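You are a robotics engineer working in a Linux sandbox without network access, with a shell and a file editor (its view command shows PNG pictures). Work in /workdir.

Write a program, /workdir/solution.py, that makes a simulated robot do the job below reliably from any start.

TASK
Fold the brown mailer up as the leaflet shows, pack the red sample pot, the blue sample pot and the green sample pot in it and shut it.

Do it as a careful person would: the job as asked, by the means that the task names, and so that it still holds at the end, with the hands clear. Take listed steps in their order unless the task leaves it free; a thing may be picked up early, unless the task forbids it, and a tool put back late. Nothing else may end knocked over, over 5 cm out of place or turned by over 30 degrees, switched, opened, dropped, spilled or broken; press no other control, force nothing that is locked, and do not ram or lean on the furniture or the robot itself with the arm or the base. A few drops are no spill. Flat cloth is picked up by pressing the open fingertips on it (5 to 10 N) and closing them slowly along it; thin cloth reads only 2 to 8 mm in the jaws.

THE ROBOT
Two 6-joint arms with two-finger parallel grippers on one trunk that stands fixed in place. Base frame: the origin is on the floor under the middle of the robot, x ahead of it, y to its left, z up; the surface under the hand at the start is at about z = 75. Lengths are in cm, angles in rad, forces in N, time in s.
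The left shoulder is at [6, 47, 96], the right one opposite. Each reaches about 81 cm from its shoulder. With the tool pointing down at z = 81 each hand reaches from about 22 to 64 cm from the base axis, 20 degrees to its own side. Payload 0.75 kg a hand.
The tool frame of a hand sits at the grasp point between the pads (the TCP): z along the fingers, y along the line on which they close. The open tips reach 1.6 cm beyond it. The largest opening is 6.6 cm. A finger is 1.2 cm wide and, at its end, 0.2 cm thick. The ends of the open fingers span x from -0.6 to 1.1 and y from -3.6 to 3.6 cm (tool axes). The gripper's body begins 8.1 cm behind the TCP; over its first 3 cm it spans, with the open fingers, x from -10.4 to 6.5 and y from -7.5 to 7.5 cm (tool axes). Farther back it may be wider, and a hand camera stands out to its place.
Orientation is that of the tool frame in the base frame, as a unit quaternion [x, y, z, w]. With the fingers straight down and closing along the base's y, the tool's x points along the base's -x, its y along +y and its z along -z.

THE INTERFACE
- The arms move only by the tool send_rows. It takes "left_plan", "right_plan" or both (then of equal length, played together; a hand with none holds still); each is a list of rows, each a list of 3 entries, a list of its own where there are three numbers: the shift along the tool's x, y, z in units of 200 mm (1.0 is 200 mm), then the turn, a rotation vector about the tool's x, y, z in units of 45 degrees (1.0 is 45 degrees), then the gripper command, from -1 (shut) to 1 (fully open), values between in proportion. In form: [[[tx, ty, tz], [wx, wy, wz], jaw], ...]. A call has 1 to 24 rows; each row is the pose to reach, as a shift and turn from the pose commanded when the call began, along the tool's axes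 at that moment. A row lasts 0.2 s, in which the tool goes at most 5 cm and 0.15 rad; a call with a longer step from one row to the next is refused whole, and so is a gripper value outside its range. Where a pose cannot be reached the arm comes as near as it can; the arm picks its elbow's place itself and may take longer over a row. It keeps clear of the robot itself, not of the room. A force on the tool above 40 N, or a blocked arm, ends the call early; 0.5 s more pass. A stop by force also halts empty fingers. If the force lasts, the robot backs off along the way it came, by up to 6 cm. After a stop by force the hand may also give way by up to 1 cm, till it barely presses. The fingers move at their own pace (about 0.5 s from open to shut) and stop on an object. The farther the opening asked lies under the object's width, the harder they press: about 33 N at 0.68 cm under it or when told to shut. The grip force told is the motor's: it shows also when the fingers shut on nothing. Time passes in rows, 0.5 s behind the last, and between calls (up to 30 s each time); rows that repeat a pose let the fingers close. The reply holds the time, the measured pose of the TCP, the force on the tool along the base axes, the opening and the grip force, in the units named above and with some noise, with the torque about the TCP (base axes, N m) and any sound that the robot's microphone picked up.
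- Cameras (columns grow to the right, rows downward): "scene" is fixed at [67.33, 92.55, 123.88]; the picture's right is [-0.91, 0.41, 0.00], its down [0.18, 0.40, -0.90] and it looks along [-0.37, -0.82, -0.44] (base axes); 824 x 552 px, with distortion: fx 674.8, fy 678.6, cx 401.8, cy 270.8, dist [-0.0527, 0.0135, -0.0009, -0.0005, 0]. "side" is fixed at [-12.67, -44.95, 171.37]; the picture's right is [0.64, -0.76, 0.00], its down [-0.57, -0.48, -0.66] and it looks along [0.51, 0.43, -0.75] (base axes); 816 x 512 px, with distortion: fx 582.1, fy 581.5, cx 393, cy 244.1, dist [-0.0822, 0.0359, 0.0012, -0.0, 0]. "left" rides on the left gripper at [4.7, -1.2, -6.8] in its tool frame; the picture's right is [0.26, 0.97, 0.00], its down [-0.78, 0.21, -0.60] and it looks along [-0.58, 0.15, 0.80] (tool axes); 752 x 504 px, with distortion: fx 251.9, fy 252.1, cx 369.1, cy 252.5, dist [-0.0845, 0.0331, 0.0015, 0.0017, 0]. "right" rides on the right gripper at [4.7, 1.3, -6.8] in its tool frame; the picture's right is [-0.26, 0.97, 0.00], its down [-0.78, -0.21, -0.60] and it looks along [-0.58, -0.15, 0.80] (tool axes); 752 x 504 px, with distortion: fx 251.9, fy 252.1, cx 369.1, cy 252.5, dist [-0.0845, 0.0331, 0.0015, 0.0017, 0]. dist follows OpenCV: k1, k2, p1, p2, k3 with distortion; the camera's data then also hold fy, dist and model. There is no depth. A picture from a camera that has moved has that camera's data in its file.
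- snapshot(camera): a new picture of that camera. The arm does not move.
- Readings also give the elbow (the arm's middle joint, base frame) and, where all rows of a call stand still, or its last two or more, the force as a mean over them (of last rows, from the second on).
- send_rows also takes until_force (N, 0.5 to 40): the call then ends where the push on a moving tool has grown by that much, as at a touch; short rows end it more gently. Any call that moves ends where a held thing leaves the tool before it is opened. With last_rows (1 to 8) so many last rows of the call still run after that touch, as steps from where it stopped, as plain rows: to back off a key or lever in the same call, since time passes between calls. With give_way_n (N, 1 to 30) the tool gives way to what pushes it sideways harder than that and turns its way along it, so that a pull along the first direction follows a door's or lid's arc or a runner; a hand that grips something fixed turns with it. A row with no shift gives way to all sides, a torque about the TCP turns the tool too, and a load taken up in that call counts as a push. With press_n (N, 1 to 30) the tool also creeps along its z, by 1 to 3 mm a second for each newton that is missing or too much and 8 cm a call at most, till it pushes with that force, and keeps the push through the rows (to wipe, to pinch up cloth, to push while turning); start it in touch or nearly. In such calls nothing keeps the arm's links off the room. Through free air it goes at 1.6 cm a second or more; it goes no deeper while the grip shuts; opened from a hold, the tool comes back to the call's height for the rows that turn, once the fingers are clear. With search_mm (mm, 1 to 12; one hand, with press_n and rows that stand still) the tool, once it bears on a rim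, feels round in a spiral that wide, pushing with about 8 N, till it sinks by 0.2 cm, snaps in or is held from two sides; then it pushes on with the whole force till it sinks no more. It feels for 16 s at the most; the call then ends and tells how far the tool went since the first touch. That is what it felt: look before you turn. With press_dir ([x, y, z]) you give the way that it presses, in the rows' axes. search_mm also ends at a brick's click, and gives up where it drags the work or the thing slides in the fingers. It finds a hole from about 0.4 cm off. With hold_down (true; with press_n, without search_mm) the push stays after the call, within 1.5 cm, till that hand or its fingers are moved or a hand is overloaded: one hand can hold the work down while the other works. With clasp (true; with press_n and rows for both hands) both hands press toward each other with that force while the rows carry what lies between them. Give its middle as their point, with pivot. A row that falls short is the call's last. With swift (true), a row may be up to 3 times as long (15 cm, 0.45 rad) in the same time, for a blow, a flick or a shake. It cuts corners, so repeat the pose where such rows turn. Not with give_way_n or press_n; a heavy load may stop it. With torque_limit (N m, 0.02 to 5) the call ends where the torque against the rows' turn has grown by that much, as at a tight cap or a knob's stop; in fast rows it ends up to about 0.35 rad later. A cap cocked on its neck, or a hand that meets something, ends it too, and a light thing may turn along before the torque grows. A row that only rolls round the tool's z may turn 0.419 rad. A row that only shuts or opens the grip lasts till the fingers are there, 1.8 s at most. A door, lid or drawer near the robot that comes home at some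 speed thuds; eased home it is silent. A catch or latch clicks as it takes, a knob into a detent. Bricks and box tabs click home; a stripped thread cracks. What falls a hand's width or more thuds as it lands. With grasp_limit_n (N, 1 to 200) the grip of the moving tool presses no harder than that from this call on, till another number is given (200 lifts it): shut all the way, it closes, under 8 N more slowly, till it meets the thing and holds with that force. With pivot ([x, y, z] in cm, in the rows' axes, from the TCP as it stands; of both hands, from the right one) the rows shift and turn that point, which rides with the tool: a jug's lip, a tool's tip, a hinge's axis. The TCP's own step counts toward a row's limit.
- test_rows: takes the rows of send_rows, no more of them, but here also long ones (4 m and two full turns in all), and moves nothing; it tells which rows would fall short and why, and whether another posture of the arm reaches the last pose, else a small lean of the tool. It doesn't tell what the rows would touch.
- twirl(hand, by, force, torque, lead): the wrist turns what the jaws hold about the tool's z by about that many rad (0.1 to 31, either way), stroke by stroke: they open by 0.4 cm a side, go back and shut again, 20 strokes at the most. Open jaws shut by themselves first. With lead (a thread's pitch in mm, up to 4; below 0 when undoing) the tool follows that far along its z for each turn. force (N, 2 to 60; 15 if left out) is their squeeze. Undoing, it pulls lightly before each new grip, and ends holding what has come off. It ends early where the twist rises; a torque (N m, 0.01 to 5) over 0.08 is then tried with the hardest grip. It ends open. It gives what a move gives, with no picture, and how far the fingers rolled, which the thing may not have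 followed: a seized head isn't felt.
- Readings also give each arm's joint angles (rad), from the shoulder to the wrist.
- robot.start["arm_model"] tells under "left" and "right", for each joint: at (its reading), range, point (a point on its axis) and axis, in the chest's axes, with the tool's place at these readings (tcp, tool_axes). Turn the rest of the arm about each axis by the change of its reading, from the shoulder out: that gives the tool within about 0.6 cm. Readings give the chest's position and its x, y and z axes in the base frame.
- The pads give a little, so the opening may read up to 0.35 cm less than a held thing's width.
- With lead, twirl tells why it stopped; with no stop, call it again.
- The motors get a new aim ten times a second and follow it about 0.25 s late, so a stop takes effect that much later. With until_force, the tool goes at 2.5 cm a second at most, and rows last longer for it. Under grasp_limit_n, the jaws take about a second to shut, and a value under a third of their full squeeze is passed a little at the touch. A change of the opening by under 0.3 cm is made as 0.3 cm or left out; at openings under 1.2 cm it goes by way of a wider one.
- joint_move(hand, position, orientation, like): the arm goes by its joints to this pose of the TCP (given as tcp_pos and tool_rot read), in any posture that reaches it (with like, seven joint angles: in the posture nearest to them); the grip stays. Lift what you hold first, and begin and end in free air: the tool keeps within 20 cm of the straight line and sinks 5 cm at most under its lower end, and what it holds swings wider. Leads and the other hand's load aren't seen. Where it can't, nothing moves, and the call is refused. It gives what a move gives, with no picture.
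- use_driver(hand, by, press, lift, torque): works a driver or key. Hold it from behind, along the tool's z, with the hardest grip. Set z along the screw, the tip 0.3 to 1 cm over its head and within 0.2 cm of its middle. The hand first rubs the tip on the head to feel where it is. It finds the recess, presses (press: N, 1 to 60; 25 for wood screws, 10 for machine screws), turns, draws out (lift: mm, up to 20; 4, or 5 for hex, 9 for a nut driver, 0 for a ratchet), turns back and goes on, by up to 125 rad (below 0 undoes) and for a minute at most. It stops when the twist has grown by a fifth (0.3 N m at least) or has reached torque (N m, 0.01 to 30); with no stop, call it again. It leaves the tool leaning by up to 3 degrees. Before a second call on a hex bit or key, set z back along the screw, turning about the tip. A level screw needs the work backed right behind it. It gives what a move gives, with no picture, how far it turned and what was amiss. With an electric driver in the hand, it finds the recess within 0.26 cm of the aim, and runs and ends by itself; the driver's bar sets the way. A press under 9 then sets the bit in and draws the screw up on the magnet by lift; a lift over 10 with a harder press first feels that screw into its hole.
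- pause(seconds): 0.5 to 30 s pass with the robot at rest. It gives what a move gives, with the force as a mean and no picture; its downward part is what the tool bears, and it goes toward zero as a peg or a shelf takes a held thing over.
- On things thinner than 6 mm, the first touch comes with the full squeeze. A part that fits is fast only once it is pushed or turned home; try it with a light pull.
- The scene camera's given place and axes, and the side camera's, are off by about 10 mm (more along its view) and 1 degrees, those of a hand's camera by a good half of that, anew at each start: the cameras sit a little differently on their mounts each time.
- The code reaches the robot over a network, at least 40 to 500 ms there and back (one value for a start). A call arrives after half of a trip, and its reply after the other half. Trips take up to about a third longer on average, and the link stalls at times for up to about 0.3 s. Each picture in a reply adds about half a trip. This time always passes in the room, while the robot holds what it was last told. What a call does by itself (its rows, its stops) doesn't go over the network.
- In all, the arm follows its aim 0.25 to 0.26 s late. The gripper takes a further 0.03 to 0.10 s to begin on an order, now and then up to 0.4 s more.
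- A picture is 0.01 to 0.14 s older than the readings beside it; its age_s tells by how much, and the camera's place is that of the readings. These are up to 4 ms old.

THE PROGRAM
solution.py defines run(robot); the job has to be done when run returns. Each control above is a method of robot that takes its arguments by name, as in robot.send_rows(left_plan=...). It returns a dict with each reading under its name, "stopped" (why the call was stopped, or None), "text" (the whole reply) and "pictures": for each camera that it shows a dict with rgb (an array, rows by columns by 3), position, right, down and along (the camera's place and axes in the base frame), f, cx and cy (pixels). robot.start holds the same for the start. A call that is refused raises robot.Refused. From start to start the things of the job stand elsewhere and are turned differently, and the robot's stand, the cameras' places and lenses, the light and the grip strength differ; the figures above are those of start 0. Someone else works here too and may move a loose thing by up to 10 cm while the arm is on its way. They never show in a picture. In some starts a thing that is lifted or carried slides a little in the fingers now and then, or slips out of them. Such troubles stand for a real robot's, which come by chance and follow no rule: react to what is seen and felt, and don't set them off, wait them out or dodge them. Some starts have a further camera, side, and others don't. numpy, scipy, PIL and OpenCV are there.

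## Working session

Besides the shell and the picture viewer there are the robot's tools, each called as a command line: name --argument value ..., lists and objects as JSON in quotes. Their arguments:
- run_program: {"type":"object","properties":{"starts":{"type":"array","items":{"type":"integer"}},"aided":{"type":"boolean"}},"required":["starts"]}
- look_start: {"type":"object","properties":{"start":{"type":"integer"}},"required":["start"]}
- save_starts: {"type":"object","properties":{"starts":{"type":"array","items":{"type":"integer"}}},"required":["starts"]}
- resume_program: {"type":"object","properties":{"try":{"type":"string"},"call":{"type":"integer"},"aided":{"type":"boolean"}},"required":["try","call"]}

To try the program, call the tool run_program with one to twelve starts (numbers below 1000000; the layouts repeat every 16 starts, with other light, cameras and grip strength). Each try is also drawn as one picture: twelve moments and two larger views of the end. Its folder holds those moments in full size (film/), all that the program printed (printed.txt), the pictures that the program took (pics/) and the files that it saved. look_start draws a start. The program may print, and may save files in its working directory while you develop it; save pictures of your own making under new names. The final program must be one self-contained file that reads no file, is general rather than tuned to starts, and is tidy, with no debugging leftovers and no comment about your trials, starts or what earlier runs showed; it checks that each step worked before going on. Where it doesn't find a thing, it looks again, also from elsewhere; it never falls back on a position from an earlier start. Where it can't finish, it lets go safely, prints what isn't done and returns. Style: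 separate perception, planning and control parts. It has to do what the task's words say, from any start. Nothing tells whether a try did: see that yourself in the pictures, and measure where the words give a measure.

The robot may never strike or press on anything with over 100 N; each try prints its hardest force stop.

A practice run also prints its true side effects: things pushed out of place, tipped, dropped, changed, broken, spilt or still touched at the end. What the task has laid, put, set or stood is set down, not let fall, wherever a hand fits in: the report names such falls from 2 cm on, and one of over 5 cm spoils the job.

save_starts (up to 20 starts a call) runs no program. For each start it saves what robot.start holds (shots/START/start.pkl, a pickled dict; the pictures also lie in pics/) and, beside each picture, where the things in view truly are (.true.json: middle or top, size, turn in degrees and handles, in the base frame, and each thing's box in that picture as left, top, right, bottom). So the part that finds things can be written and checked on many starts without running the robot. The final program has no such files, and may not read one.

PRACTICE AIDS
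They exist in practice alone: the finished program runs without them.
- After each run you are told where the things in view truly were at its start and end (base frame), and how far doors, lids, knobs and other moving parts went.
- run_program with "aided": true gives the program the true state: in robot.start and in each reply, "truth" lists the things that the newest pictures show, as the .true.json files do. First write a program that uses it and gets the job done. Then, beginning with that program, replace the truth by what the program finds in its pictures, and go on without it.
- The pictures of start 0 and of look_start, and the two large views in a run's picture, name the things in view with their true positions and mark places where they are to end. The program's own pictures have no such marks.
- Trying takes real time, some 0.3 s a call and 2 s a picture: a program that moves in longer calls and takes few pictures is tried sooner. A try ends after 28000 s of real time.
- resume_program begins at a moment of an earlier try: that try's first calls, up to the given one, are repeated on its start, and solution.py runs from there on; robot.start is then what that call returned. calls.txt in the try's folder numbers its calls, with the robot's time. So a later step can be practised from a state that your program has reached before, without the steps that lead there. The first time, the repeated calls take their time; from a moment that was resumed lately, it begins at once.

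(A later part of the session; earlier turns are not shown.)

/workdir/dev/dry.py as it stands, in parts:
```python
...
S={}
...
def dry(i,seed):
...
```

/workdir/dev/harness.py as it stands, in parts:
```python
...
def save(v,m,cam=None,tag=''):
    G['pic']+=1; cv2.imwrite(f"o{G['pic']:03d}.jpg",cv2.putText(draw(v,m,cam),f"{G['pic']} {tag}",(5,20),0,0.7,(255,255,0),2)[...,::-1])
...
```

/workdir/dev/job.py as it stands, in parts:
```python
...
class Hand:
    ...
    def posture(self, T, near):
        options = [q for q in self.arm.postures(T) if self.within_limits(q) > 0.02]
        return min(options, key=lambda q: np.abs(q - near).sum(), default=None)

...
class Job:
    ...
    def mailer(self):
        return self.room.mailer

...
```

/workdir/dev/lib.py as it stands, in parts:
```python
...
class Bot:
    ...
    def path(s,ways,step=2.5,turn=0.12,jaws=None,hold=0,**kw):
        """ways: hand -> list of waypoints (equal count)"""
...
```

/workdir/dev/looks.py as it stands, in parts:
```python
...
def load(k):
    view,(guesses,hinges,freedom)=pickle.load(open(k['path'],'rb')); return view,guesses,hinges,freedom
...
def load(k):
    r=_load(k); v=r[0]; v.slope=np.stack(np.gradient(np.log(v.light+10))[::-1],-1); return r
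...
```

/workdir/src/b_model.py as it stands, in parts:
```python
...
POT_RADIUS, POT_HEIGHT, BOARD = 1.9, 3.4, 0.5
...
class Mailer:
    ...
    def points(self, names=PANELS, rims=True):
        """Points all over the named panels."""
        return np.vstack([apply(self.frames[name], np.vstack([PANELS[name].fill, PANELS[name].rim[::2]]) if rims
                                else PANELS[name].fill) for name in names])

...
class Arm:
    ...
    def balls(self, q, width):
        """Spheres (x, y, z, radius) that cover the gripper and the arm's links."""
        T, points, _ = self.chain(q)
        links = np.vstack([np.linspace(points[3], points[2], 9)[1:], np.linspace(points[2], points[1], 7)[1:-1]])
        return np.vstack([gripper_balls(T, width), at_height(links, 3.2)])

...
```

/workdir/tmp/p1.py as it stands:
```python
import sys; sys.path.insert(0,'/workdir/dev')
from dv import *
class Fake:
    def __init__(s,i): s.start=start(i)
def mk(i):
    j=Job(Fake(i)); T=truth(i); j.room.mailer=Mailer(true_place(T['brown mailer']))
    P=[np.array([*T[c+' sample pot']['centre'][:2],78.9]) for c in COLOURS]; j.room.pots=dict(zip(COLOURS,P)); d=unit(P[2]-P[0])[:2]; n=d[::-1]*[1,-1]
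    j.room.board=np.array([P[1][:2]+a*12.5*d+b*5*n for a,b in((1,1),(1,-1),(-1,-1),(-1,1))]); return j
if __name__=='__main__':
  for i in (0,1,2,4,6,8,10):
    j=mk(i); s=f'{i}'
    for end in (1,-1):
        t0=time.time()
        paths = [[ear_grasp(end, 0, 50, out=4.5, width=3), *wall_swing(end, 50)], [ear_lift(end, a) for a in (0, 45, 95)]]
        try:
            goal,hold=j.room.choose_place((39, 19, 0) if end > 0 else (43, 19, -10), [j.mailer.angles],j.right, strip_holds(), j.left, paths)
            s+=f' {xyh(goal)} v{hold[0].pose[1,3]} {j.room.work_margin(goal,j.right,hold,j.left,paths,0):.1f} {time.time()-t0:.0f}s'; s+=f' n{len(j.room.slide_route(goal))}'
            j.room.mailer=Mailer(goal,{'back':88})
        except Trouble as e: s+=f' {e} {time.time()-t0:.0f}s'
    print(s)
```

```bash
cd /workdir; sed -n 290,422p src/d_plan.py
```

```text
    def drag_leg(self, goal):
        """The first places of a slide, as far as the blank may go unwatched: it strays by a share of its way."""
        gap, (start, *places) = self.footprint_gap(self.mailer.angles), self.slide_route(goal)
        leg, count = [start], 0
        for place in places:
            for step in subdivide(Way(leg[-1]), [Way(place)], 1.0, 0.04):
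                count += 1
                if count > max(4, 3 * gap(step.pose)):
                    return [*leg, step.pose]
            leg.append(place)
        return leg

    def drag_path(self, hand, places):
        """The tip poses that drag the blank through these places, from the spot on it that leaves most room.

        Close to its shoulder the arm is too stiff to press gently."""
        middle, options = blend(places[0], places[-1], 0.5), []
        for spots, best in ((TURNING_SPOTS, self.ENOUGH), (SLIDING_SPOTS, 0.2)):
            for press in drag_presses(hand.arm, middle, spots):
                path = [place @ press for place in places]
                margin = self.best_posture(hand, [Way(T) for T in (shifted(path[0], 4 * UP), *path)])[1]
                reach = min(np.linalg.norm(T[:2, 3] - hand.arm.shoulder[:2]) for T in path)
                options.append((min(margin, card_gap([Way(press)], self.mailer.angles), 0.3 * (reach - 28), best), path))
        return max(options, key=lambda option: option[0])[1]

    def pot_route(self, hand, goal):
        """Tip poses that take a held pot upright, at its present height, to above the goal."""
        start, free = hand.way.pose, self.free_gap(hand, 2 * POT_RADIUS)

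        def tip(spot):
            return pose(rot_z(np.radians(spot[2])) @ start[:3, :3], [*spot[:2], start[2, 3]])

        def gap(spot):
            q = hand.posture(tip(spot), hand.q)
            return -np.inf if q is None or abs(q[4]) < 0.15 else free(q)
        turn = np.degrees(difference(goal, start)[5])
        return [tip(spot) for spot in level_route(np.r_[start[:2, 3], 0], np.r_[goal[:2, 3], turn], gap)]

    def in_mailer(self, point):
        u, v, _ = apply(inverse(self.mailer.place), point)
        return abs(u) < HALF_DEPTH and abs(v) < HALF_WIDTH

    def packed(self, colour):
        return colour in self.pots and self.in_mailer(self.pots[colour])

    def pot_top(self, point):
        """The middle of the lid of a pot that stands at this point: in the mailer, on the board or on the table."""
        floor = CARD if self.in_mailer([*point[:2], TABLE]) else BOARD if self.depth_in_board(point) > 0 else 0
        return np.array([*point[:2], TABLE + floor + POT_HEIGHT])

    def without(self, *colours):
        """The room as it is once these pots are out of the way."""
        room = copy(self)
        room.pots = {name: pot for name, pot in self.pots.items() if name not in colours}
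        return room

    def depth_in_board(self, point):
        return -np.inf if self.board is None else cv2.pointPolygonTest(
            np.float32(self.board), tuple(map(float, point[:2])), True)

    def transfer(self, hand, pot, releases, needed):
        """The path from a grasp of the pot to one of the releases that leaves most margin, if more than needed.

        The left hand may lean a little otherwise as it grasps than as it lets go."""
        gap, best = self.free_gap(hand, POT_OPENING, alone=True), (needed, None)
        for release in releases:
            for righting, turn in product((0, 8, -8) if hand.name == "left" else (0,), (0, -20, 20, -40, 40, -60, -80)):
                held = pose(rot_z(np.radians(turn)) @ release[:3, :3], pot - POT_GRIP * UP)
                grasp = turn_about(held[:3, 3], unit(np.cross(UP, held[:3, 2])), righting) @ held
                ways = [Way(T, POT_OPENING) for T in (shifted(grasp, 6 * UP), grasp, shifted(held, 8 * UP))]
                ways += setting_down(release)
                q, margin = self.best_posture(hand, ways)
                if margin > best[0]:
                    margin = min(margin, gap(q), gap(hand.posture(grasp, q)) + 0.3, self.ENOUGH)
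                    for rise in (0, 2, 7) if hand.name == "right" else ():
                        letting_go = hand.posture(shifted(release, rise * UP), q)
                        margin = -np.inf if letting_go is None else min(margin, gap(letting_go) + 0.3 * (rise == 0))
                    best = max(best, (margin - 0.002 * abs(turn) - 0.03 * abs(righting), ways), key=lambda option: option[0])
            if best[0] > self.ENOUGH - 0.3:
                break
        return best[1]

    def choose_transfer(self, colour):
        """The hand that moves a pot next, and its path: the left into the mailer, else the right to within its reach."""
        room, (left, right) = self.without(colour), self.hands.values()
        pot, release = self.pots[colour], self.mailer.place @ pot_release(colour)
        for needed in (0.6, 0.1):
            if ways := room.transfer(left, pot, [release], needed - 0.25):
                return left, ways
            for spot in self.handover_spots():
                azimuth = np.degrees(np.arctan2(*(spot - right.arm.shoulder)[1::-1]))
                releases = [pose(leaning(azimuth - turn, lean, roll), spot - POT_GRIP * UP)
                            for roll in (0, 180) for lean in (5, 18, 30, 42) for turn in (0, 30, -30)]
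                if room.transfer(left, spot, [release], needed) and (ways := room.transfer(right, pot, releases, needed)):
                    return right, ways
        raise Trouble(f"no hand gets the {colour} pot to the mailer")

    def handover_spots(self):
        """Free spots for a pot within the reach of both hands, the handiest first."""
        card = cKDTree(self.mailer.points()[:, :2])
        spots = [(x, y) for x in np.arange(26, 49, 1.25) for y in np.arange(-14, 14, 1.25)]
        spots = [spot for spot in spots if abs(self.depth_in_board(spot)) > 3 and card.query(spot)[0] > 5.5
                 and self.depth_in_table([*spot, TABLE]) > 5
                 and all(np.linalg.norm(pot[:2] - spot) > 7 for pot in self.pots.values())]
        return [self.pot_top(spot) for spot in sorted(spots, key=lambda spot: np.linalg.norm(np.subtract(spot, (33, 1))))]

    def blinds(self, hand, balls):
        """The spheres that may stand before a hand's camera."""
        pots = [[*(pot - UP * POT_HEIGHT / 2), 2.8] for pot in self.pots.values()]
        return np.vstack([balls[:FINGER_BALLS], hand.other().balls(), *pots])

    def viewpoints(self, hand, points, azimuths, leans, distances, count):
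        """Free postures from which the hand's camera sees the most of these points, each with the share that it sees."""
        gap, chance, found = self.free_gap(hand, OPEN), np.random.default_rng(0), []
        for _ in range(100 * count):
            sight = leaning(chance.uniform(*sorted(azimuths)), chance.uniform(*leans), chance.uniform(-180, 180))
            R = sight @ rot_y(np.radians(14))
            T = pose(R, points.mean(0) - sight[:, 2] * chance.uniform(*distances) - R @ hand.mount[:3, 3])
            for q in hand.arm.postures(T):
                if (hand.within_limits(q) > 0.08 and abs(q[4]) > BENT_WRIST and hand.arm.extent(q)[1] < self.NEAR
                        and gap(q) > 3.5):
                    x, y, z = apply(inverse(T @ hand.mount), points).T
                    hidden = out_of_sight((T @ hand.mount)[:3, 3], points, self.blinds(hand, hand.arm.balls(q, OPEN)))
                    found.append((np.mean((np.abs(x) < 1.35 * z) & (np.abs(y) < 0.95 * z) & ~hidden), q))
            if len(found) >= 3 * count:
                break
        return sorted(found, key=lambda pair: -pair[0])[:count]


def telling_postures(hand, options, target, count):
    """The postures whose pictures of the target tell most about the joints' offsets."""
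    def information(q):
        _, points, axes = hand.arm.chain(q)
```

```bash
cd /workdir; sed -n 272,308p runs/078_start128/calls.txt | cut -c1-200; python3 - <<'E'
from PIL import Image, ImageDraw
fs=['/workdir/runs/078_start128/pics/276_right.png','/workdir/runs/078_start128/pics/304_right.png','/workdir/runs/078_start128/film/06_470s.png','/workdir/runs/078_start128/film/07_648s.png']
W,H=900,600
im=Image.new('RGB',(W*2,H*2))
for i,f in enumerate(fs):
    a=Image.open(f).convert('RGB').resize((W,H)); ImageDraw.Draw(a).text((5,5),f.split('/')[-1],fill=(255,255,0))
    im.paste(a,((i%2)*W,(i//2)*H))
im.save('/workdir/tmp/m128.png')
E
cat runs/078_start128/pics/276_right.json
```

```text
272 560.0 s send_rows
273 561.3 s send_rows
274 562.4 s send_rows
275 563.5 s send_rows
276 564.5 s send_rows
277 566.3 s send_rows
278 567.6 s send_rows
279 568.9 s send_rows
280 570.2 s send_rows
281 571.3 s send_rows
282 572.9 s send_rows
283 574.2 s send_rows
284 575.1 s send_rows
285 583.8 s pause
286 585.1 s send_rows
287 587.1 s send_rows
288 588.8 s send_rows
289 590.4 s send_rows
290 592.4 s joint_move
291 593.7 s joint_move
292 594.9 s pause
293 595.1 s snapshot
294 597.5 s send_rows
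295 600.1 s joint_move
296 602.2 s send_rows
297 603.5 s send_rows
298 604.8 s send_rows
299 606.0 s send_rows
300 607.1 s send_rows
301 608.2 s send_rows
302 609.5 s send_rows
303 611.3 s send_rows
304 612.5 s send_rows
305 613.8 s send_rows
306 615.1 s send_rows
307 616.2 s send_rows
308 617.3 s send_rows
{"position": [22.5, -0.47, 104.04], "right": [-0.0938, 0.7511, 0.6535], "down": [0.6404, -0.4571, 0.6172], "along": [0.7623, 0.4764, -0.4381], "f": 251.9, "cx": 369.1, "cy": 252.5, "fy": 252.1, "dist": [-0.0845, 0.0331, 0.0015, 0.0017, 0], "model": "radial", "age_s": 0.028}
```

View /workdir/tmp/m128.png

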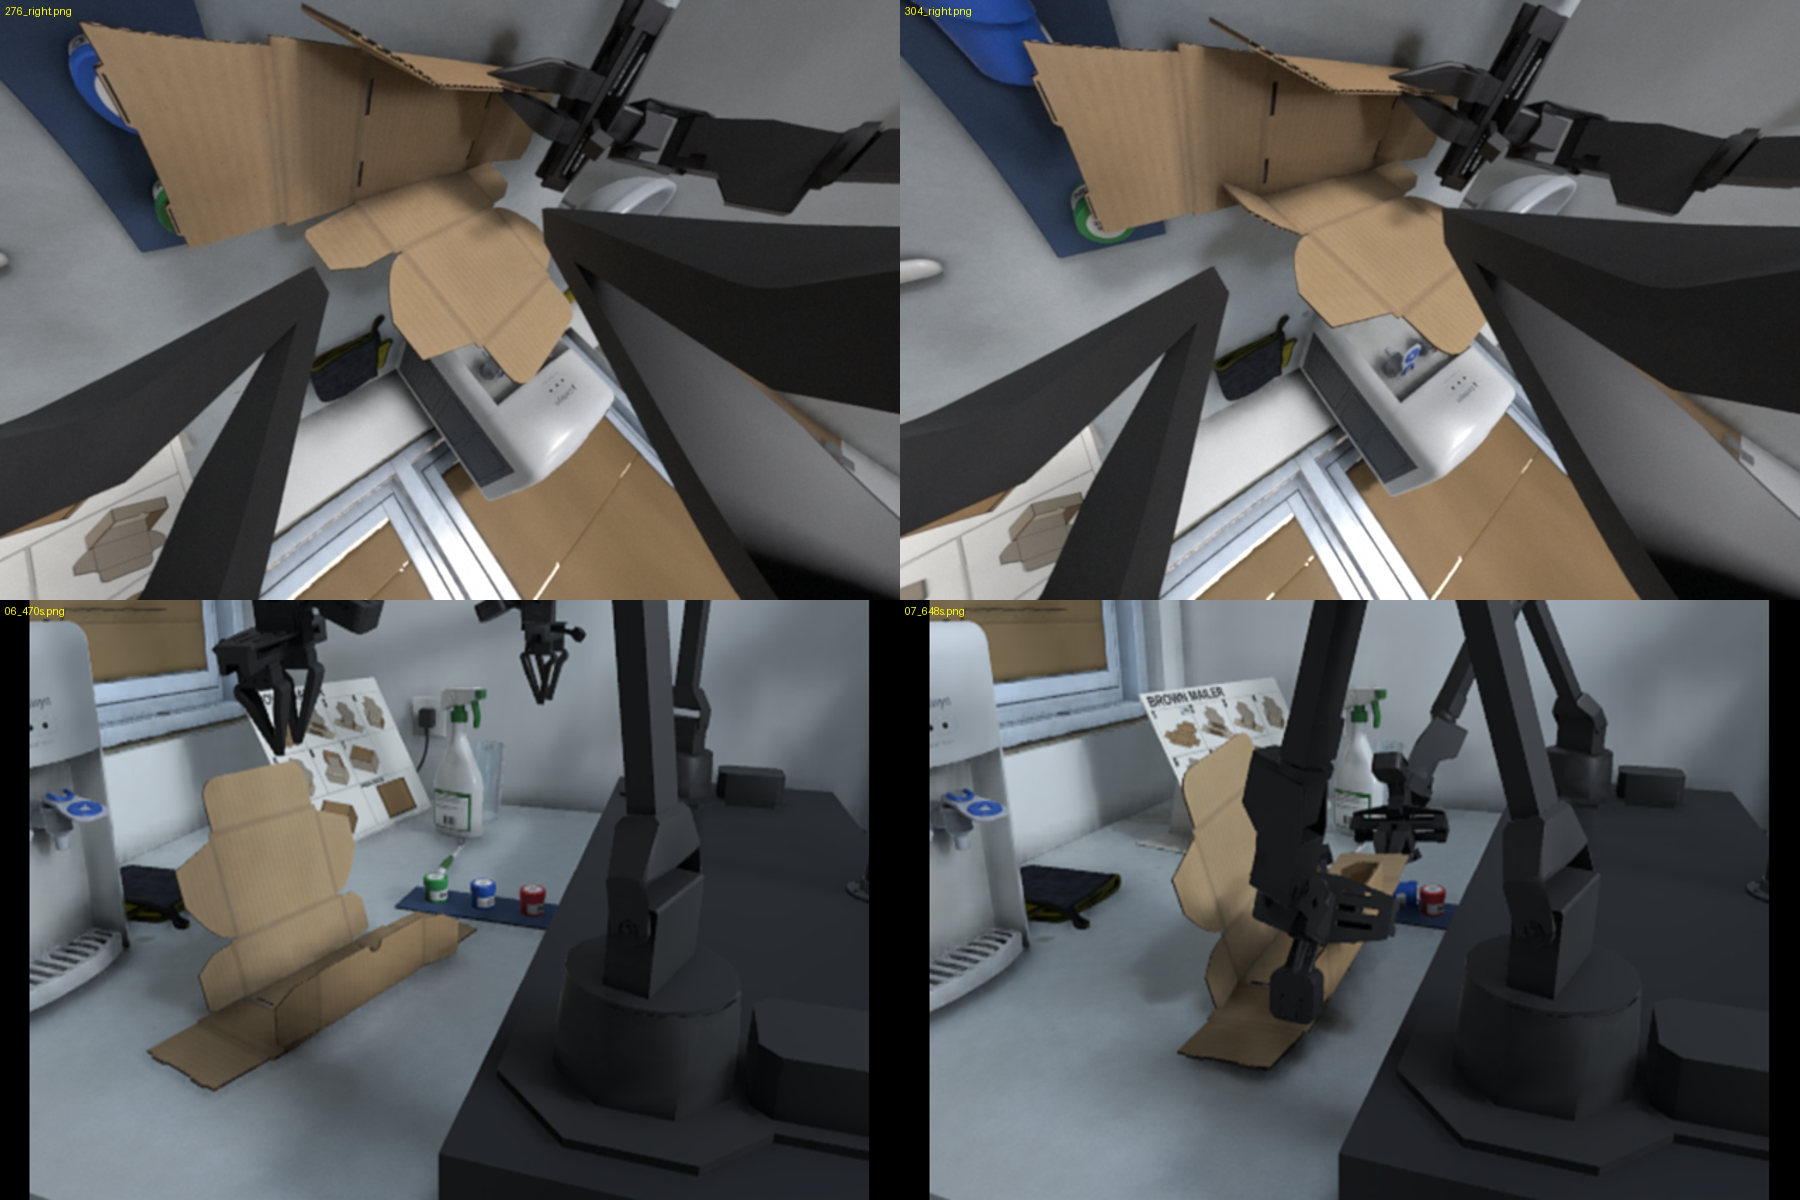

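```bash
cd /workdir; cat src/e_move.py
```

```text
# ======================================================================================
# Control
# ======================================================================================

class Refusal(Trouble):
    """The robot did not take an order."""


class Link:
    """The robot, with its hands, its newest readings and the number of clicks that it has heard."""

    def __init__(self, robot):
        self.robot, self.reply, self.greys, self.clicks = robot, robot.start, defaultdict(list), 0
        self.hands = {name: Hand(self, name) for name in HANDS}

    def call(self, control, **arguments):
        try:
            self.reply = getattr(self.robot, control)(**arguments)
        except self.robot.Refused as refusal:
            raise Refusal(f"{control} was refused: {refusal}") from refusal
        if self.stopped():
            for hand in self.hands.values():
                hand.motors = hand.readings()
        return self.listen(self.reply)

    def stopped(self):
        """Whether the last call ended early; the robot then takes the measured poses as the commanded ones."""
        return bool(self.reply["stopped"]) or "now the measured one" in self.reply["text"]

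    def listen(self, reply):
        self.clicks += "".join(re.findall("heard: .*", reply["text"])).count("click")
        return reply

    def report(self, message):
        print(f"[{self.reply['time_s']:.0f} s] {message}")

    def wait(self, seconds):
        self.call("pause", seconds=seconds)

    def view(self, camera):
        return View(self.listen(self.robot.snapshot(camera=camera))["pictures"][camera], self.greys[camera])


class Hand:
    """Leads one soft arm along true tip poses, making up for its joints' offsets, sag, friction and give."""
    STIFFNESS = np.array([43, 265, 227, 10, 37, 10.4]) * 100
    PLAY = np.array([2.5, 16, 6.5, 2.5, 3, 2.5]) * 1e-3
    TURNING = np.array([0.6, 1.0, 0.8, 0.3, 0.5, 0.3])
    SAG = np.array([0, -0.021, -0.007, 0, 0, 0])

    def __init__(self, link, name):
        self.link, self.name, self.arm = link, name, Arm(link.reply, name)
        self.offsets, self.bias, self.drift = np.zeros(6), np.zeros(6), np.zeros(6)
        self.mount = inverse(self.tip()) @ View(link.reply["pictures"][name], link.greys[name]).camera
        self.way = Way(self.tip(), self.width())
        self.restart()

    def read(self, key):
        return self.link.reply[f"{self.name}_{key}"]

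    def other(self):
        return next(hand for hand in self.link.hands.values() if hand is not self)

    def readings(self):
        return np.array(self.read("joint angles"))[JOINTS]

    def joints(self):
        return self.readings() + self.offsets

    def tip(self):
        return self.arm.forward(self.joints())

    def width(self):
        return self.read("grip_width")

    def balls(self):
        return self.arm.balls(self.joints(), self.width())

    def within_limits(self, q):
        return self.arm.room(q - self.offsets)

    def posture(self, T, near):
        options = [q for q in self.arm.postures(T) if self.within_limits(q) > 0.02]
        return min(options, key=lambda q: np.abs(q - near).sum(), default=None)

    def restart(self):
        """Takes the measured pose as the commanded one."""
        self.q = self.loaded = self.joints()
        self.motors, self.way = self.readings(), Way(self.tip(), self.way.width)

    def calibrate(self, offsets):
        change, self.offsets = offsets - self.offsets, offsets
        self.q, self.loaded = self.q + change, self.loaded + change
        self.way = self.way._replace(pose=self.arm.forward(self.q))

    def aim(self, way):
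        """Advances to a way; gives the motor angles that bring the tip there with its push."""
        q = self.posture(way.pose, self.q)
        if q is None or np.abs(q - self.q).max() > 0.7:
            raise Trouble(f"the {self.name} arm cannot follow its path")
        T, points, axes = self.arm.chain(q)
        loaded = q + np.cross(axes, T[:3, 3] - points) @ way.push / self.STIFFNESS
        self.drift = np.clip(self.drift + (loaded - self.loaded) / 0.002, -1, 1)
        self.q, self.loaded, self.way = q, loaded, way
        return loaded - self.offsets + self.bias + self.PLAY * self.drift

    def tool(self, motors):
        return self.arm.forward(motors) @ inverse(TIP)

    def targets(self, ways):
        """Advances along the ways; gives the motor angles and the opening for each."""
        state = (self.q, self.loaded, self.way, self.drift)
        try:
            return [(self.aim(way), way.width) for way in ways]
        except Trouble:
            self.q, self.loaded, self.way, self.drift = state
            raise

    def row(self, motors, width):
        step = inverse(self.tool(self.motors)) @ self.tool(motors)
        return [(step[:3, 3] / 20).tolist(), (rot_log(step[:3, :3]) / (np.pi / 4)).tolist(),
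                float(np.clip(2 * width / OPEN - 1, -1, 1))]

    def play(self, ways, **options):
        """Goes through the ways, about one a row, and goes on where a flap springs out of the fingers."""
        rows, last = [], self.motors
        for motors, width in self.targets(ways):
            count = int(np.max(np.divide(apart(self.tool(last), self.tool(motors)), (4.0, 0.12)))) + 1
            rows += [(last + (motors - last) * (i + 1) / count, width) for i in range(count)]
            last = motors
        while rows:
            call = rows[:24]
            reply = self.link.call("send_rows", **{f"{self.name}_plan": [self.row(*row) for row in call]}, **options)
            if sprung := re.search(r"row (\d+).*left the tool", reply["stopped"] or ""):
                rows, other = rows[int(sprung[1]):] or rows[-1:], self.other()
                other.play([other.way])
            elif self.link.stopped():
                self.way = self.way._replace(width=call[-1][1])
                self.restart()
                raise Trouble(f"a move was stopped: {reply['stopped']}")
            elif short := re.search(r"out of reach.*?row (\d+)", reply["text"]):
                reached = [(self.motors, self.width()), *call][int(short[1]) - 1:][:2]
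                self.way = self.way._replace(width=reached[1][1])
                self.restart()
                self.motors = (reached[0][0] + reached[1][0]) / 2
                raise Trouble(f"the {self.name} arm fell short of its path")
            else:
                self.motors, rows = call[-1][0], rows[24:]

    def follow(self, ways, step=1.5, turn=0.09, rest=1):
        self.play(subdivide(self.way, ways, step, turn) + ways[-1:] * rest)

    def rub(self, ways, force):
        """Goes through the ways while the robot keeps the fingertips pressed down with this force."""
        self.play(ways, press_n=force, press_dir=(self.way.pose[:3, :3].T @ -UP).tolist())

    def stiffness(self):
        """The stiffness (N/cm) of the tip against card, which gives a little too."""
        T, points, axes = self.arm.chain(self.q)
        levers = np.cross(axes, T[:3, 3] - points)
        return np.linalg.inv(levers.T @ (levers / self.STIFFNESS[:, None]) + 0.15 * np.eye(3))

    def insist(self, ways, holder, limit):
        """Goes through the ways one by one, adding up to limit to their push where the work holds the tip back.

        The ways move along with the hand that holds the work, as far as that gives way."""
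        start, extra = holder.tip(), np.zeros(3)
        for way in ways:
            give = difference(holder.tip(), start) * [1, 1, 0, 0, 0, 1]
            way, = placed(nudged(start, give) @ inverse(start), [way])
            self.follow([way._replace(push=way.push + extra)], step=0.4, rest=0)
            extra = extra + 0.75 * self.stiffness() @ self.error()
            extra *= limit / max(np.linalg.norm(extra), limit)

    def change(self, rest=1, **changes):
        self.follow([self.way._replace(**changes)], rest=rest)

    def shift(self, shift, step=1.5, **changes):
        self.follow([self.way._replace(pose=shifted(self.way.pose, shift), **changes)], step)

    def draw_back(self, distance):
        """Draws the fingers straight back by this distance, or as far as the arm can."""
        q, reached = self.q, np.zeros(3)
        for shift in np.outer(np.linspace(0, -distance, 9), self.way.pose[:3, 2]):
            following = self.posture(shifted(self.way.pose, shift), q)
            if following is None or np.abs(following - q).max() > 0.45:
                break
            q, reached = following, shift
        self.shift(reached)

    def jump(self, q):
        """Goes to a posture by the joints; where the robot finds no way, by rows along the joints' line."""
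        drift = np.sign(q - self.q)
        motors = np.clip(q - self.offsets + self.SAG + self.PLAY * drift, *(self.arm.limits + [0.02, -0.02]).T)
        T = self.tool(motors)
        try:
            self.link.call("joint_move", hand=self.name, position=T[:3, 3].tolist(),
                           orientation=Rotation.from_matrix(T[:3, :3]).as_quat().tolist(),
                           like=np.insert(motors, 2, 0.0).tolist())
            self.q, self.loaded, self.motors, self.way = q, q, motors, Way(self.arm.forward(q), self.way.width)
            self.bias, self.drift = self.SAG.copy(), drift
        except Refusal:
            line = np.linspace(self.q, q, int(np.abs(q - self.q).max() / 0.08) + 2)[1:]
            self.bias = self.SAG.copy()
            self.play([Way(self.arm.forward(p), self.way.width) for p in (*line, q, q)])
        if self.link.reply["stopped"] or np.abs(self.joints() - q).max() > 0.15:
            self.restart()
            raise Trouble(f"the {self.name} arm did not get to its posture")

    def error(self):
        return self.way.pose[:3, 3] - self.tip()[:3, 3]

    def trim(self):
        """Learns, in free air, how far the joints rest from their aims."""
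        self.bias = self.bias + self.q - self.joints()

    def settle(self, tolerance=0.15):
        """Brings the tip onto its aim, in free air, by the joints that count most in its error."""
        if np.linalg.norm(self.error()) > tolerance:
            self.link.wait(0.5)
        for _ in range(3):
            if np.linalg.norm(self.error()) < tolerance:
                break
            T, points, axes = self.arm.chain(self.q)
            levers = np.linalg.norm(np.cross(axes, T[:3, 3] - points), axis=1) + 3
            miss = self.q - self.joints()
            miss *= np.abs(miss) * levers > tolerance / 2
            self.drift = np.where(miss, self.TURNING * np.sign(miss), self.drift)
            self.bias = self.bias + 0.85 * miss
            self.change(rest=3)

    def felt(self):
        """The force that the tip gives, from how far the joints are held off their motors."""
        T, points, axes = self.arm.chain(self.joints())
        torques = self.STIFFNESS * (self.motors - self.readings() - self.PLAY * self.drift - self.bias)
        trust = 1 / (0.7 * self.STIFFNESS * self.PLAY + 4)
        return np.linalg.lstsq(np.cross(axes, T[:3, 3] - points) * trust[:, None], torques * trust, rcond=None)[0]

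    def touch_down(self, drop, force):
        """Sinks by about drop till the tips meet something, then presses with this force."""
        self.trim()
        self.shift(-UP * (drop + 0.2), step=0.3)
        for _ in range(5):
            if self.error()[2] < -0.25 or self.error()[2] < -0.1 and self.read("contact_force")[2] > 16:
                return self.shift(-UP * self.error()[2], push=-UP * force)
            self.shift(-UP * 0.3)
        raise Trouble(f"the {self.name} hand found nothing to press on")

    def let_up(self):
        """Takes pressing fingertips off without dragging the work."""
        self.follow([Way(self.tip(), self.way.width, self.way.push)])
        self.change(push=np.zeros(3))
        self.shift(5 * UP)

    def grip(self):
        """Shuts the fingers; gives the thickness between them."""
        self.change(width=0.0, rest=4)
        return self.width()

    def squeeze(self, force, width=0.0):
        """Moves the fingers to this opening, and from now on presses them together no harder than this."""
        self.play([self.way._replace(width=width)] * 6, grasp_limit_n=force)
```

```bash
cd /workdir; cat dev/tr2.py | head -40; cat dev/lg.sh; sh dev/lg.sh 076_start80 4 5 | cut -c1-220 | head -40; ls shots | head -30; python3 - <<'E'
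import json,glob
f=sorted(glob.glob('/workdir/shots/0/**/*.true.json',recursive=True))
print(f)
if f:
    d=json.load(open(f[0])); print(json.dumps(d)[:2500])
E
```

```text
"""tr2.py RUN from to keys : compact trace"""
import sys,re
run,a,b=sys.argv[1],int(sys.argv[2]),int(sys.argv[3]); keys=sys.argv[4].split(',') if len(sys.argv)>4 else None; every=int(sys.argv[5]) if len(sys.argv)>5 else 1
for l in open(f'/workdir/runs/{run}/trace.txt'):
    n=int(l.split()[0])
    if a<=n<=b and (n-a)%every==0:
        head,tail=l.rstrip().split('|'); w=head.split(); name=w[1].split('<')[0][:7] if len(w[1])>1 else '-'
        head=head[head.index('[')-2:]; head=head.replace('-0.0','0').replace('0.0','0').replace('-0 ','0 ').replace(' p[0 0 0]','')
        A=dict(re.findall(r'(\w+)=(-?\d+)',tail)); pos=tail.split(' t')[0].replace(', ',' ').replace('.0 ',' ')+' t'+(re.search(r' t(\d+)',tail) or [0,'?'])[1]
        print(n,name,head.strip(),'|'+pos,*(A.get(k,'0') for k in keys or A))
# lg.sh RUN_startS from-step [to-step]
grep -v "settle\|grip F\|^   TRUE\|PRESS\|pinched" runs/$1/log.txt | sed -n "/step$2 done/,/step${3:-99} done/p" | sed -e 's/m=.*| TRUE/T/' -e 's/, 75\.[0-9]\]/]/' -e 's/ (the readings.*//' -e 's/stopped in //' | cut -c1-${W:-170}
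== step4 done: call 340 t=648 cpu=20
  [370] look#19 T [34.5, 20.0, 78.6] -4.0 tilt12 front=86 back=86 lbe=5 lfe=4 lo=3 lt=4 li=5 rbe=97 rfe=94 ro=-2
  [375] look#20 T [34.3, 20.4, 78.3] -4.0 tilt12 front=89 back=86 lbe=5 lfe=4 lo=3 lt=6 li=5 rbe=97 rfe=94 ro=-2
== step5 done: call 376 t=706 cpu=1
0
1
10
11
12
13
14
15
2
3
4
5
6
7
8
9
['/workdir/shots/0/pics/000_left.true.json', '/workdir/shots/0/pics/000_right.true.json', '/workdir/shots/0/pics/000_scene.true.json', '/workdir/shots/0/pics/000_side.true.json']
{"time_s": 0.0, "things": [{"name": "brown mailer", "centre": [29.0, 29.6, 75.1], "size": [18.6, 11.8, 0.3], "yaw": -120.0, "tilt": 0, "foot_top_z": [75.0, 75.3], "box": [182, -3, 409, 158]}, {"name": "red sample pot", "centre": [24.1, -0.9, 77.2], "size": [3.8, 3.8, 3.4], "yaw": -91.0, "tilt": 0, "foot_top_z": [75.5, 78.9]}, {"name": "brown mailer inside", "top": [29.3, 29.4, 75.3], "size": [14.2, 9.1], "yaw": -120.0}, {"name": "blue sample pot", "centre": [31.6, -1.0, 77.2], "size": [3.8, 3.8, 3.4], "yaw": -91.0, "tilt": 0, "foot_top_z": [75.5, 78.9]}, {"name": "green sample pot", "centre": [39.1, -1.2, 77.2], "size": [3.8, 3.8, 3.4], "yaw": -91.0, "tilt": 0, "foot_top_z": [75.5, 78.9], "box": [-59, 37, -21, 81]}, {"name": "sample board", "centre": [31.6, -1.0, 75.2], "size": [9.0, 25.0, 0.5], "yaw": -91.0, "tilt": 0, "foot_top_z": [75.0, 75.5], "box": [-88, -53, 58, 136]}, {"name": "brown mailer left outer wall", "centre": [35.2, 40.4, 75.1], "moves": "turns", "axis": [0.87, -0.5, 0.0], "pivot": [33.6, 37.6, 75.1], "now": -0.0, "shut_open": [90.0, 0.0], "box": [334, 74, 445, 189]}, {"name": "brown mailer right lid wing", "centre": [39.3, 11.4, 75.1], "handles": [[39.2, 8.9, 75.1]], "moves": "turns", "axis": [-0.87, 0.5, 0.0], "pivot": [40.3, 13.6, 75.1], "now":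 0.0, "shut_open": [90.0, 0.0], "box": [86, 72, 171, 159]}, {"name": "brown mailer left wall top", "centre": [36.9, 43.4, 75.1], "moves": "turns", "axis": [0.87, -0.5, 0.0], "pivot": [36.7, 43.1, 75.1], "now": 0.0, "shut_open": [90.0, 0.0], "box": [373, 120, 445, 190]}, {"name": "brown mailer left back ear", "centre": [42.5, 35.2, 75.1], "handles": [[43.2, 37.2, 75.1]], "moves": "turns", "axis": [0.87, -0.5, 0.0], "pivot": [41.3, 32.8, 75.1], "now": 0.0, "shut_open": [90.0, 0.0], "box": [303, 155, 362, 205]}, {"name": "brown mailer left inner wall", "centre": [38.6, 46.4, 75.1], "handles": [[39.8, 48.4, 75.1]], "moves": "turns", "axis": [0.87, -0.5, 0.0], "pivot": [37.1, 43.7, 75.1], "now": 0.0, "shut_open": [90.0, 0.0], "box": [377, 125, 471, 217]}, {"name": "brown mailer left front ear", "centre": [27.0, 44.1, 75.1], "handles": [[28.4, 45.7, 75.1]], "moves": "turns", "axis": [0.87, -0.5, 0.0], "pivot": [25.5, 41.9, 75.1], "now": -0.0, "shut_open": [90.0, 0.0], "box": [408, 19, 471, 107]}, {"name": "brown mailer back wall", "centre": [36.8, 25.0, 75.1], "moves": "turns", "axis": [-0.5, -0.87, 0.0], "pivot": [34.1, 26.6, 75.1], "now": -0.0, "shut_open": [90.0, 0.0], "box": [162, 17, 335, 191]}, {"
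```

```bash
cd /workdir; cat dev/dry.py | head -170; grep -n "def gripper_balls" -A22 src/*.py | cut -c1-190; grep -n "def leaning" -A8 src/*.py | cut -c1-190
```

```text
"""kinematic dry run of the whole job: python3 dev/dry.py seed layouts..."""
import sys,traceback; sys.path.insert(0,'/workdir/tmp')
from p1 import *
import job
S={}
def caller(n=2):
    f=sys._getframe(n); out=[]
    while f and len(out)<3:
        if f.f_code.co_filename.endswith('job.py') and f.f_code.co_name not in('follow','change','shift','play','attempt'): out.append(f.f_code.co_name)
        f=f.f_back
    return '<'.join(out)
def setq(h,q,w=None):
    h.link.reply[h.name+'_joint angles']=list(np.insert(q-h.offsets,2,0))
    if w is not None: h.link.reply[h.name+'_grip_width']=w
def audit(h,q,w):
    j=S['j']; b=h.arm.balls(q,w); R=j.room
    g={'arms':R.ball_gap(b,h.other().balls()),'plat':platform_gap(b),'table':(b[:,2]-b[:,3]-TABLE)[b[:,3]>1].min(),'lim':10*h.within_limits(q),'far':72-np.max(b[:,0]+b[:,3])}
    for k,v in g.items():
        if v<0.0:
            key=(k,h.name[0],caller(3)); S['bad'][key]=min(S['bad'].get(key,9),round(float(v),1))
def play(h,ways,**k):
    st=(h.q,h.loaded,h.way,h.drift); h.targets(ways); h.q,h.loaded,h.way,h.drift=st
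    for i,w in enumerate(ways):
        h.aim(w)
        if i%2==0: audit(h,h.q,w.width)
    S['t']+=0.2*len(ways)+0.7
    w=ways[-1].width
    if w<0.05: w=3.7 if 'pot' in caller() else 0.5 if 'wing' in caller() else 0.2
    setq(h,h.q,w)
def jump(h,q):
    S['t']+=2.5; h.q=h.loaded=q; h.way=Way(h.arm.forward(q),h.way.width); setq(h,q)
job.Hand.play=play; job.Hand.jump=jump
def wait(l,s): S['t']+=s
job.Link.wait=wait
job.Hand.touch_down=lambda h,d,f: h.shift(-UP*d,push=-UP*f)
job.Job.view=lambda j,h: None
job.Job.spot_pot=lambda j,v,c,n,h: True
job.Job.mailer_stays=lambda j,h: True
job.find_board=lambda v,p: S['board']
def recog(view,guesses,hinges,freedom):
    m=guesses[0]; c=S['rng']; k=S.pop('err',0.3)
    a=m.angles|{n:m.angles[n]+c.normal()*2 for n in hinges if 'ear' in n or 'outer' in n or 'inner' in n}
    p=nudged(m.place,np.r_[c.normal(size=2)*k,0,0,0,c.normal()*0.04*k])
    return Fit(Mailer(p,a),[],1,200,{})
job.recognise=recog
def calibrate(j):
    for h in j.hands.values(): j.park(h)
    for h in (j.right,j.left):
        options=j.room.viewpoints(h,j.mailer.points()[::20],(-150,50) if h is j.left else (0,130),(0,50),(26,34),80)
        for q in telling_postures(h,[q for _,q in options],j.mailer.point(4,0,0),5): j.travel(h,q)
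        j.park(h)
    for h in j.hands.values(): h.calibrate(np.radians(S['rng'].normal(size=6)*[1.2,0.7,0.7,3,1.5,3]))
    j.room.pots,j.room.board={},None
    j.room.cooler=S['cooler']
    j.view_from(j.left,at_height(66 * np.transpose(cos_sin(np.arange(30, 61, 3))), TAPS_HEIGHT),(-15, 35), (50, 70), (28, 34))
job.Job.calibrate=calibrate
_fp=job.Job.find_pots
def fp(j):
    if not j.room.pots: j.room.pots=dict(S['pots'])
    _fp(j)
job.Job.find_pots=fp
_drag=job.Job.drag
def drag(j,g):
    p=j.mailer.place; _drag(j,g); S['err']=0.04*apart(p,j.mailer.place)[0]+0.1; S['n']+='d'
job.Job.drag=drag
_tow=job.Job.tow
def tow(j,g): _tow(j,g); S['n']+='t'; S['err']=0.2
job.Job.tow=tow
_seat=job.Job.seat_tabs
def seat(j,h):
    _seat(j,h); r=S['rng'].uniform()
    if r<0.55: j.link.clicks+=2
    elif r<0.8: j.shapes=j.shapes[1:]; S['n']+='H'
    else: S['n']+='G'
job.Job.seat_tabs=seat
_begin=job.Job.begin
def begin(j,h,*paths):
    try: return _begin(j,h,*paths)
    except Trouble as e:
        if os.environ.get('WHY') and 'no room' in str(e):
            print('WHY',caller(),xyh(j.mailer.place))
            for p in paths: why(j.room,h,p,h.other().balls()); print('   -')
        raise
job.Job.begin=begin
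if os.environ.get('PL'):
    _cp=job.Room.choose_place
    def cp(r,*a,**k):
        x=_cp(r,*a,**k); print('   place',caller(),xyh(x[0]).round(1),x[1][-1].pose[:3,3].round(1)); return x
    job.Room.choose_place=cp
    _pp=job.Job.put_pot
    def pp(j,h,c,rel,rise): print('   put',c,h.name,rel[1].pose[:3,3].round(1),np.degrees(np.arccos(-rel[1].pose[2,2])).round(),rel[-1].pose[:3,3].round(1)); _pp(j,h,c,rel,rise)
    job.Job.put_pot=pp
def on_cooler():
    x,y,a=map(float,os.environ.get('COOLER','46.05,52.95,42').split(',')); return pose(rot_z(np.radians(a)),[x,y,95])
def dry(i,seed):
    j=mk(i); j.link.reply=dict(j.link.reply); S.update(j=j,cooler=on_cooler() if i==4 else None,bad={},t=0,n='',rng=np.random.default_rng(seed*100+i),pots=dict(j.room.pots),board=j.room.board); j.room.pots={}; j.room.board=None
    out=[]; t0=time.process_time()
    for k,(name,step) in enumerate(j.steps()):
        for count in range(int(os.environ.get('TRIES',3))):
            try:
                if count and j.room.board is not None: j.look(j.left); j.find_pots()
                step(); break
            except Trouble as e:
                tb=traceback.extract_tb(e.__traceback__); out.append(f'  s{k} {e} '+'>'.join(t.name for t in tb[1:-1])+f' at {xyh(j.mailer.place).round(0)}')
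                pickle.dump(j,open(f'/workdir/tmp/dry{i}.pkl','wb')) if len(out)==1 else None
                j.clear_hands()
        else: out.append('  GAVE UP'); break
    print(i,f"t={S['t']:.0f} cpu={time.process_time()-t0:.0f}",S['n'],' '.join(f'{k[0]}/{k[1]}/{k[2]}:{v}' for k,v in S['bad'].items()),*('\n'+o for o in out),flush=True)
if __name__=='__main__':
    for i in map(int,sys.argv[2:]): dry(i,int(sys.argv[1]))
src/b_model.py:232:def gripper_balls(T, width):
src/b_model.py-233-    return np.c_[apply(T, GRIPPER[:, :3] + np.outer(GRIPPER[:, 4], [0, width / 2, 0])), GRIPPER[:, 3]]
src/b_model.py-234-
src/b_model.py-235-
src/b_model.py-236-def out_of_sight(eye, points, balls):
src/b_model.py-237-    """Which points the robot's platform or the spheres hide from the eye."""
src/b_model.py-238-    rays, to_balls = points - eye, balls[:, :3] - eye
src/b_model.py-239-    lengths = np.linalg.norm(rays, axis=1, keepdims=True)
src/b_model.py-240-    along = rays / lengths @ to_balls.T
src/b_model.py-241-    behind_balls = ((to_balls ** 2).sum(1) - along ** 2 < balls[:, 3] ** 2) & (along > 0) & (along < lengths)
src/b_model.py-242-    at_top = eye[0] + rays[:, 0] * np.clip((PLATFORM_TOP - eye[2]) / (rays[:, 2] + 1e-9), 0, 1)
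src/b_model.py-243-    return behind_balls.any(1) | (np.minimum(at_top, points[:, 0]) < PLATFORM_FRONT + 1) & (points[:, 2] < PLATFORM_TOP)
src/a_base.py:122:def leaning(azimuth, lean, roll=0.0):
src/a_base.py-123-    """Fingers leaning from straight down toward an azimuth; at roll 0 they close levelly."""
src/a_base.py-124-    azimuth, lean, roll = np.radians([azimuth, lean, roll])
src/a_base.py-125-    return rot_z(azimuth) @ rot_y(-lean) @ np.diag([-1.0, 1, -1]) @ rot_z(roll)
src/a_base.py-126-
src/a_base.py-127-
src/a_base.py-128-def fingers_along(direction, closing):
src/a_base.py-129-    z = unit(direction)
src/a_base.py-130-    y = unit(closing - z * (z @ closing))
```

```bash
cd /workdir; sh dev/lg.sh 076_start80 3 4 | cut -c1-200; for r in 074_start64 068_start32; do sh dev/lg.sh $r 3 4 | cut -c1-200|tail -8; done; cat > tmp/g0.py <<'E'
import sys; sys.path.insert(0,'/workdir/dev'); sys.path.insert(0,'/workdir/tmp')
import dry
from dry import *
_pe=job.Job.pinch_flap
def pe(j,h,ways,w):
    R=j.room; pts=j.mailer.points()
    def potgap(b):
        x,y,z,r=b.T; o={}
        for c,pot in R.pots.items():
            be=np.maximum(np.hypot(x-pot[0],y-pot[1])-POT_RADIUS,0); g=np.hypot(be,np.maximum(z-pot[2],0))-r; o[c]=round(g.min(),1)
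        return o
    print('place',xyh(j.mailer.place).round(1),'card-pot',potgap(np.c_[pts,np.zeros(len(pts))]))
    strip=j.mailer.points(['right inner','right outer','right top']) if 'right inner' in j.mailer.frames else pts
    t=cKDTree(strip); q=h.q
    for wy in ways[::2]:
        q=h.posture(wy.pose,q); b=h.arm.balls(q,wy.width); g=t.query(b[:,:3])[0]-b[:,3]; k=g.argmin()
        print('   hand-pot',potgap(b),'hand-strip',g[k].round(1),b[k].round(1))
    S['k']=S.get('k',0)+1
    if S['k']==2: sys.exit()
    _pe(j,h,ways,w)
job.Job.pinch_flap=pe
dry(0,1)
E
python3 tmp/g0.py; grep -n "^PANELS\|def part_name" -A3 src/b_model.py | head -20; grep -n "GRIPPER =" -B6 -A14 src/b_model.py
```

```text
== step3 done: call 253 t=505 cpu=7
  place [34.02 20.4  -3.5 ]
  [262] look#15 T [34.6, 20.5, 78.4] -5.0 tilt13 front=88 back=72 lbe=6 lfe=6 lo=3 lt=5 li=5 rbe=-16 rfe=-17
  [295] look#16 T [34.4, 21.1, 77.6] -3.0 tilt9 front=88 back=88 lbe=5 lfe=4 lo=3 lt=3 li=5 rbe=32 rfe=-17 ro=-2
  [302] look#17 T [34.4, 19.9, 79.0] -4.0 tilt14 front=88 back=87 lbe=5 lfe=4 lo=3 lt=6 li=5 rbe=32 rfe=-17 ro=-2
  [339] look#18 T [34.4, 19.9, 78.8] -4.0 tilt13 front=88 back=86 lbe=5 lfe=4 lo=3 lt=5 li=5 rbe=97 rfe=-17 ro=-2
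== step4 done: call 340 t=648 cpu=20
  [272] look#16 T [33.6, 22.2, 76.2] -1.0 tilt5 front=89 back=77 lbe=5 lfe=5 lo=2 rbe=34 rfe=-17 ro=3 rt=2 ri=2
Trouble: no room to work on the mailer.
  !! [276] t=563 fold_ear>tip_up>g>choose_place
  [281] look#18 T [33.6, 22.2, 76.2] -1.0 tilt5 front=89 back=77 lbe=5 lfe=5 lo=2 rbe=34 rfe=-17 ro=3 rt=2 ri=2
  [284] look#19 T [33.6, 22.2, 76.2] -1.0 tilt5 front=89 back=77 lbe=5 lfe=5 lo=2 rbe=34 rfe=-17 ro=3 rt=2 ri=2
Trouble: no room to work on the mailer.
  !! [288] t=592 fold_ear>tip_up>g>choose_place
FAILED <function steps.<locals>.stage.<locals>.f at 0x7f750c2e0b80> Trouble('gave up') []
place [36.1 17.7 -2.6] card-pot {'red': np.float64(5.4), 'blue': np.float64(3.5), 'green': np.float64(3.4)}
   hand-pot {'red': np.float64(15.1), 'blue': np.float64(10.2), 'green': np.float64(6.1)} hand-strip 1.7 [42.6 -4.2 86.6  2.1]
   hand-pot {'red': np.float64(14.1), 'blue': np.float64(9.1), 'green': np.float64(6.1)} hand-strip 1.3 [40.8 -4.3 86.9  2.1]
   hand-pot {'red': np.float64(13.4), 'blue': np.float64(8.4), 'green': np.float64(5.9)} hand-strip 1.2 [39.9 -3.7 86.8  2.1]
   hand-pot {'red': np.float64(12.8), 'blue': np.float64(7.6), 'green': np.float64(5.4)} hand-strip 1.2 [39.4 -2.3 86.6  2.1]
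   hand-pot {'red': np.float64(12.2), 'blue': np.float64(7.0), 'green': np.float64(5.0)} hand-strip 1.2 [39.  -0.5 86.2  2.1]
   hand-pot {'red': np.float64(11.7), 'blue': np.float64(6.8), 'green': np.float64(4.7)} hand-strip 1.1 [39.   0.9 85.7  2.1]
place [35.9 18.3 -2.7] card-pot {'red': np.float64(5.3), 'blue': np.float64(3.7), 'green': np.float64(3.6)}
   hand-pot {'red': np.float64(5.5), 'blue': np.float64(6.1), 'green': np.float64(10.5)} hand-strip 1.7 [27.4 -2.9 86.7  2.1]
   hand-pot {'red': np.float64(5.9), 'blue': np.float64(6.0), 'green': np.float64(9.4)} hand-strip 1.3 [29.2 -3.3 86.9  2.1]
   hand-pot {'red': np.float64(5.9), 'blue': np.float64(5.8), 'green': np.float64(8.5)} hand-strip 1.1 [30.2 -2.7 86.8  2.1]
   hand-pot {'red': np.float64(5.8), 'blue': np.float64(5.5), 'green': np.float64(7.8)} hand-strip 1.1 [30.8 -1.4 86.5  2.1]
   hand-pot {'red': np.float64(5.6), 'blue': np.float64(5.1), 'green': np.float64(7.3)} hand-strip 1.1 [31.3  0.4 86.1  2.1]
   hand-pot {'red': np.float64(5.6), 'blue': np.float64(4.8), 'green': np.float64(7.2)} hand-strip 1.0 [31.4  1.8 85.7  2.1]
24:def part_name(side, part):
25-    return f"{SIDE_NAMES[side]} {part}"
26-
27-
--
65:PANELS = make_panels()
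66-
67-
68-def carried_by(hinge, name):
222-    balls += [[x, y, -11.2, 1.7, 0] for x in (-2.0, 1.2) for y in np.linspace(-6, 6, 7)]
223-    balls += [[4.2, y, z, 2.1, 0] for y in (-1.2, 1.2) for z in (-9.8, -11.6)]
224-    balls += [[-8.4, y, z, 2.5, 0] for y in (-1, 1) for z in (-14.4, -16.1)] + [[-4.9, 0, -14.6, 2, 0]]
225-    return np.array(balls + [[-0.44, 0, z, 3.6, 0] for z in (-14.6, -18.1, -21.6)])
226-
227-
228:GRIPPER = make_gripper()
229-FINGER_BALLS = np.count_nonzero(GRIPPER[:, 4])
230-
231-
232-def gripper_balls(T, width):
233-    return np.c_[apply(T, GRIPPER[:, :3] + np.outer(GRIPPER[:, 4], [0, width / 2, 0])), GRIPPER[:, 3]]
234-
235-
236-def out_of_sight(eye, points, balls):
237-    """Which points the robot's platform or the spheres hide from the eye."""
238-    rays, to_balls = points - eye, balls[:, :3] - eye
239-    lengths = np.linalg.norm(rays, axis=1, keepdims=True)
240-    along = rays / lengths @ to_balls.T
241-    behind_balls = ((to_balls ** 2).sum(1) - along ** 2 < balls[:, 3] ** 2) & (along > 0) & (along < lengths)
242-    at_top = eye[0] + rays[:, 0] * np.clip((PLATFORM_TOP - eye[2]) / (rays[:, 2] + 1e-9), 0, 1)
```

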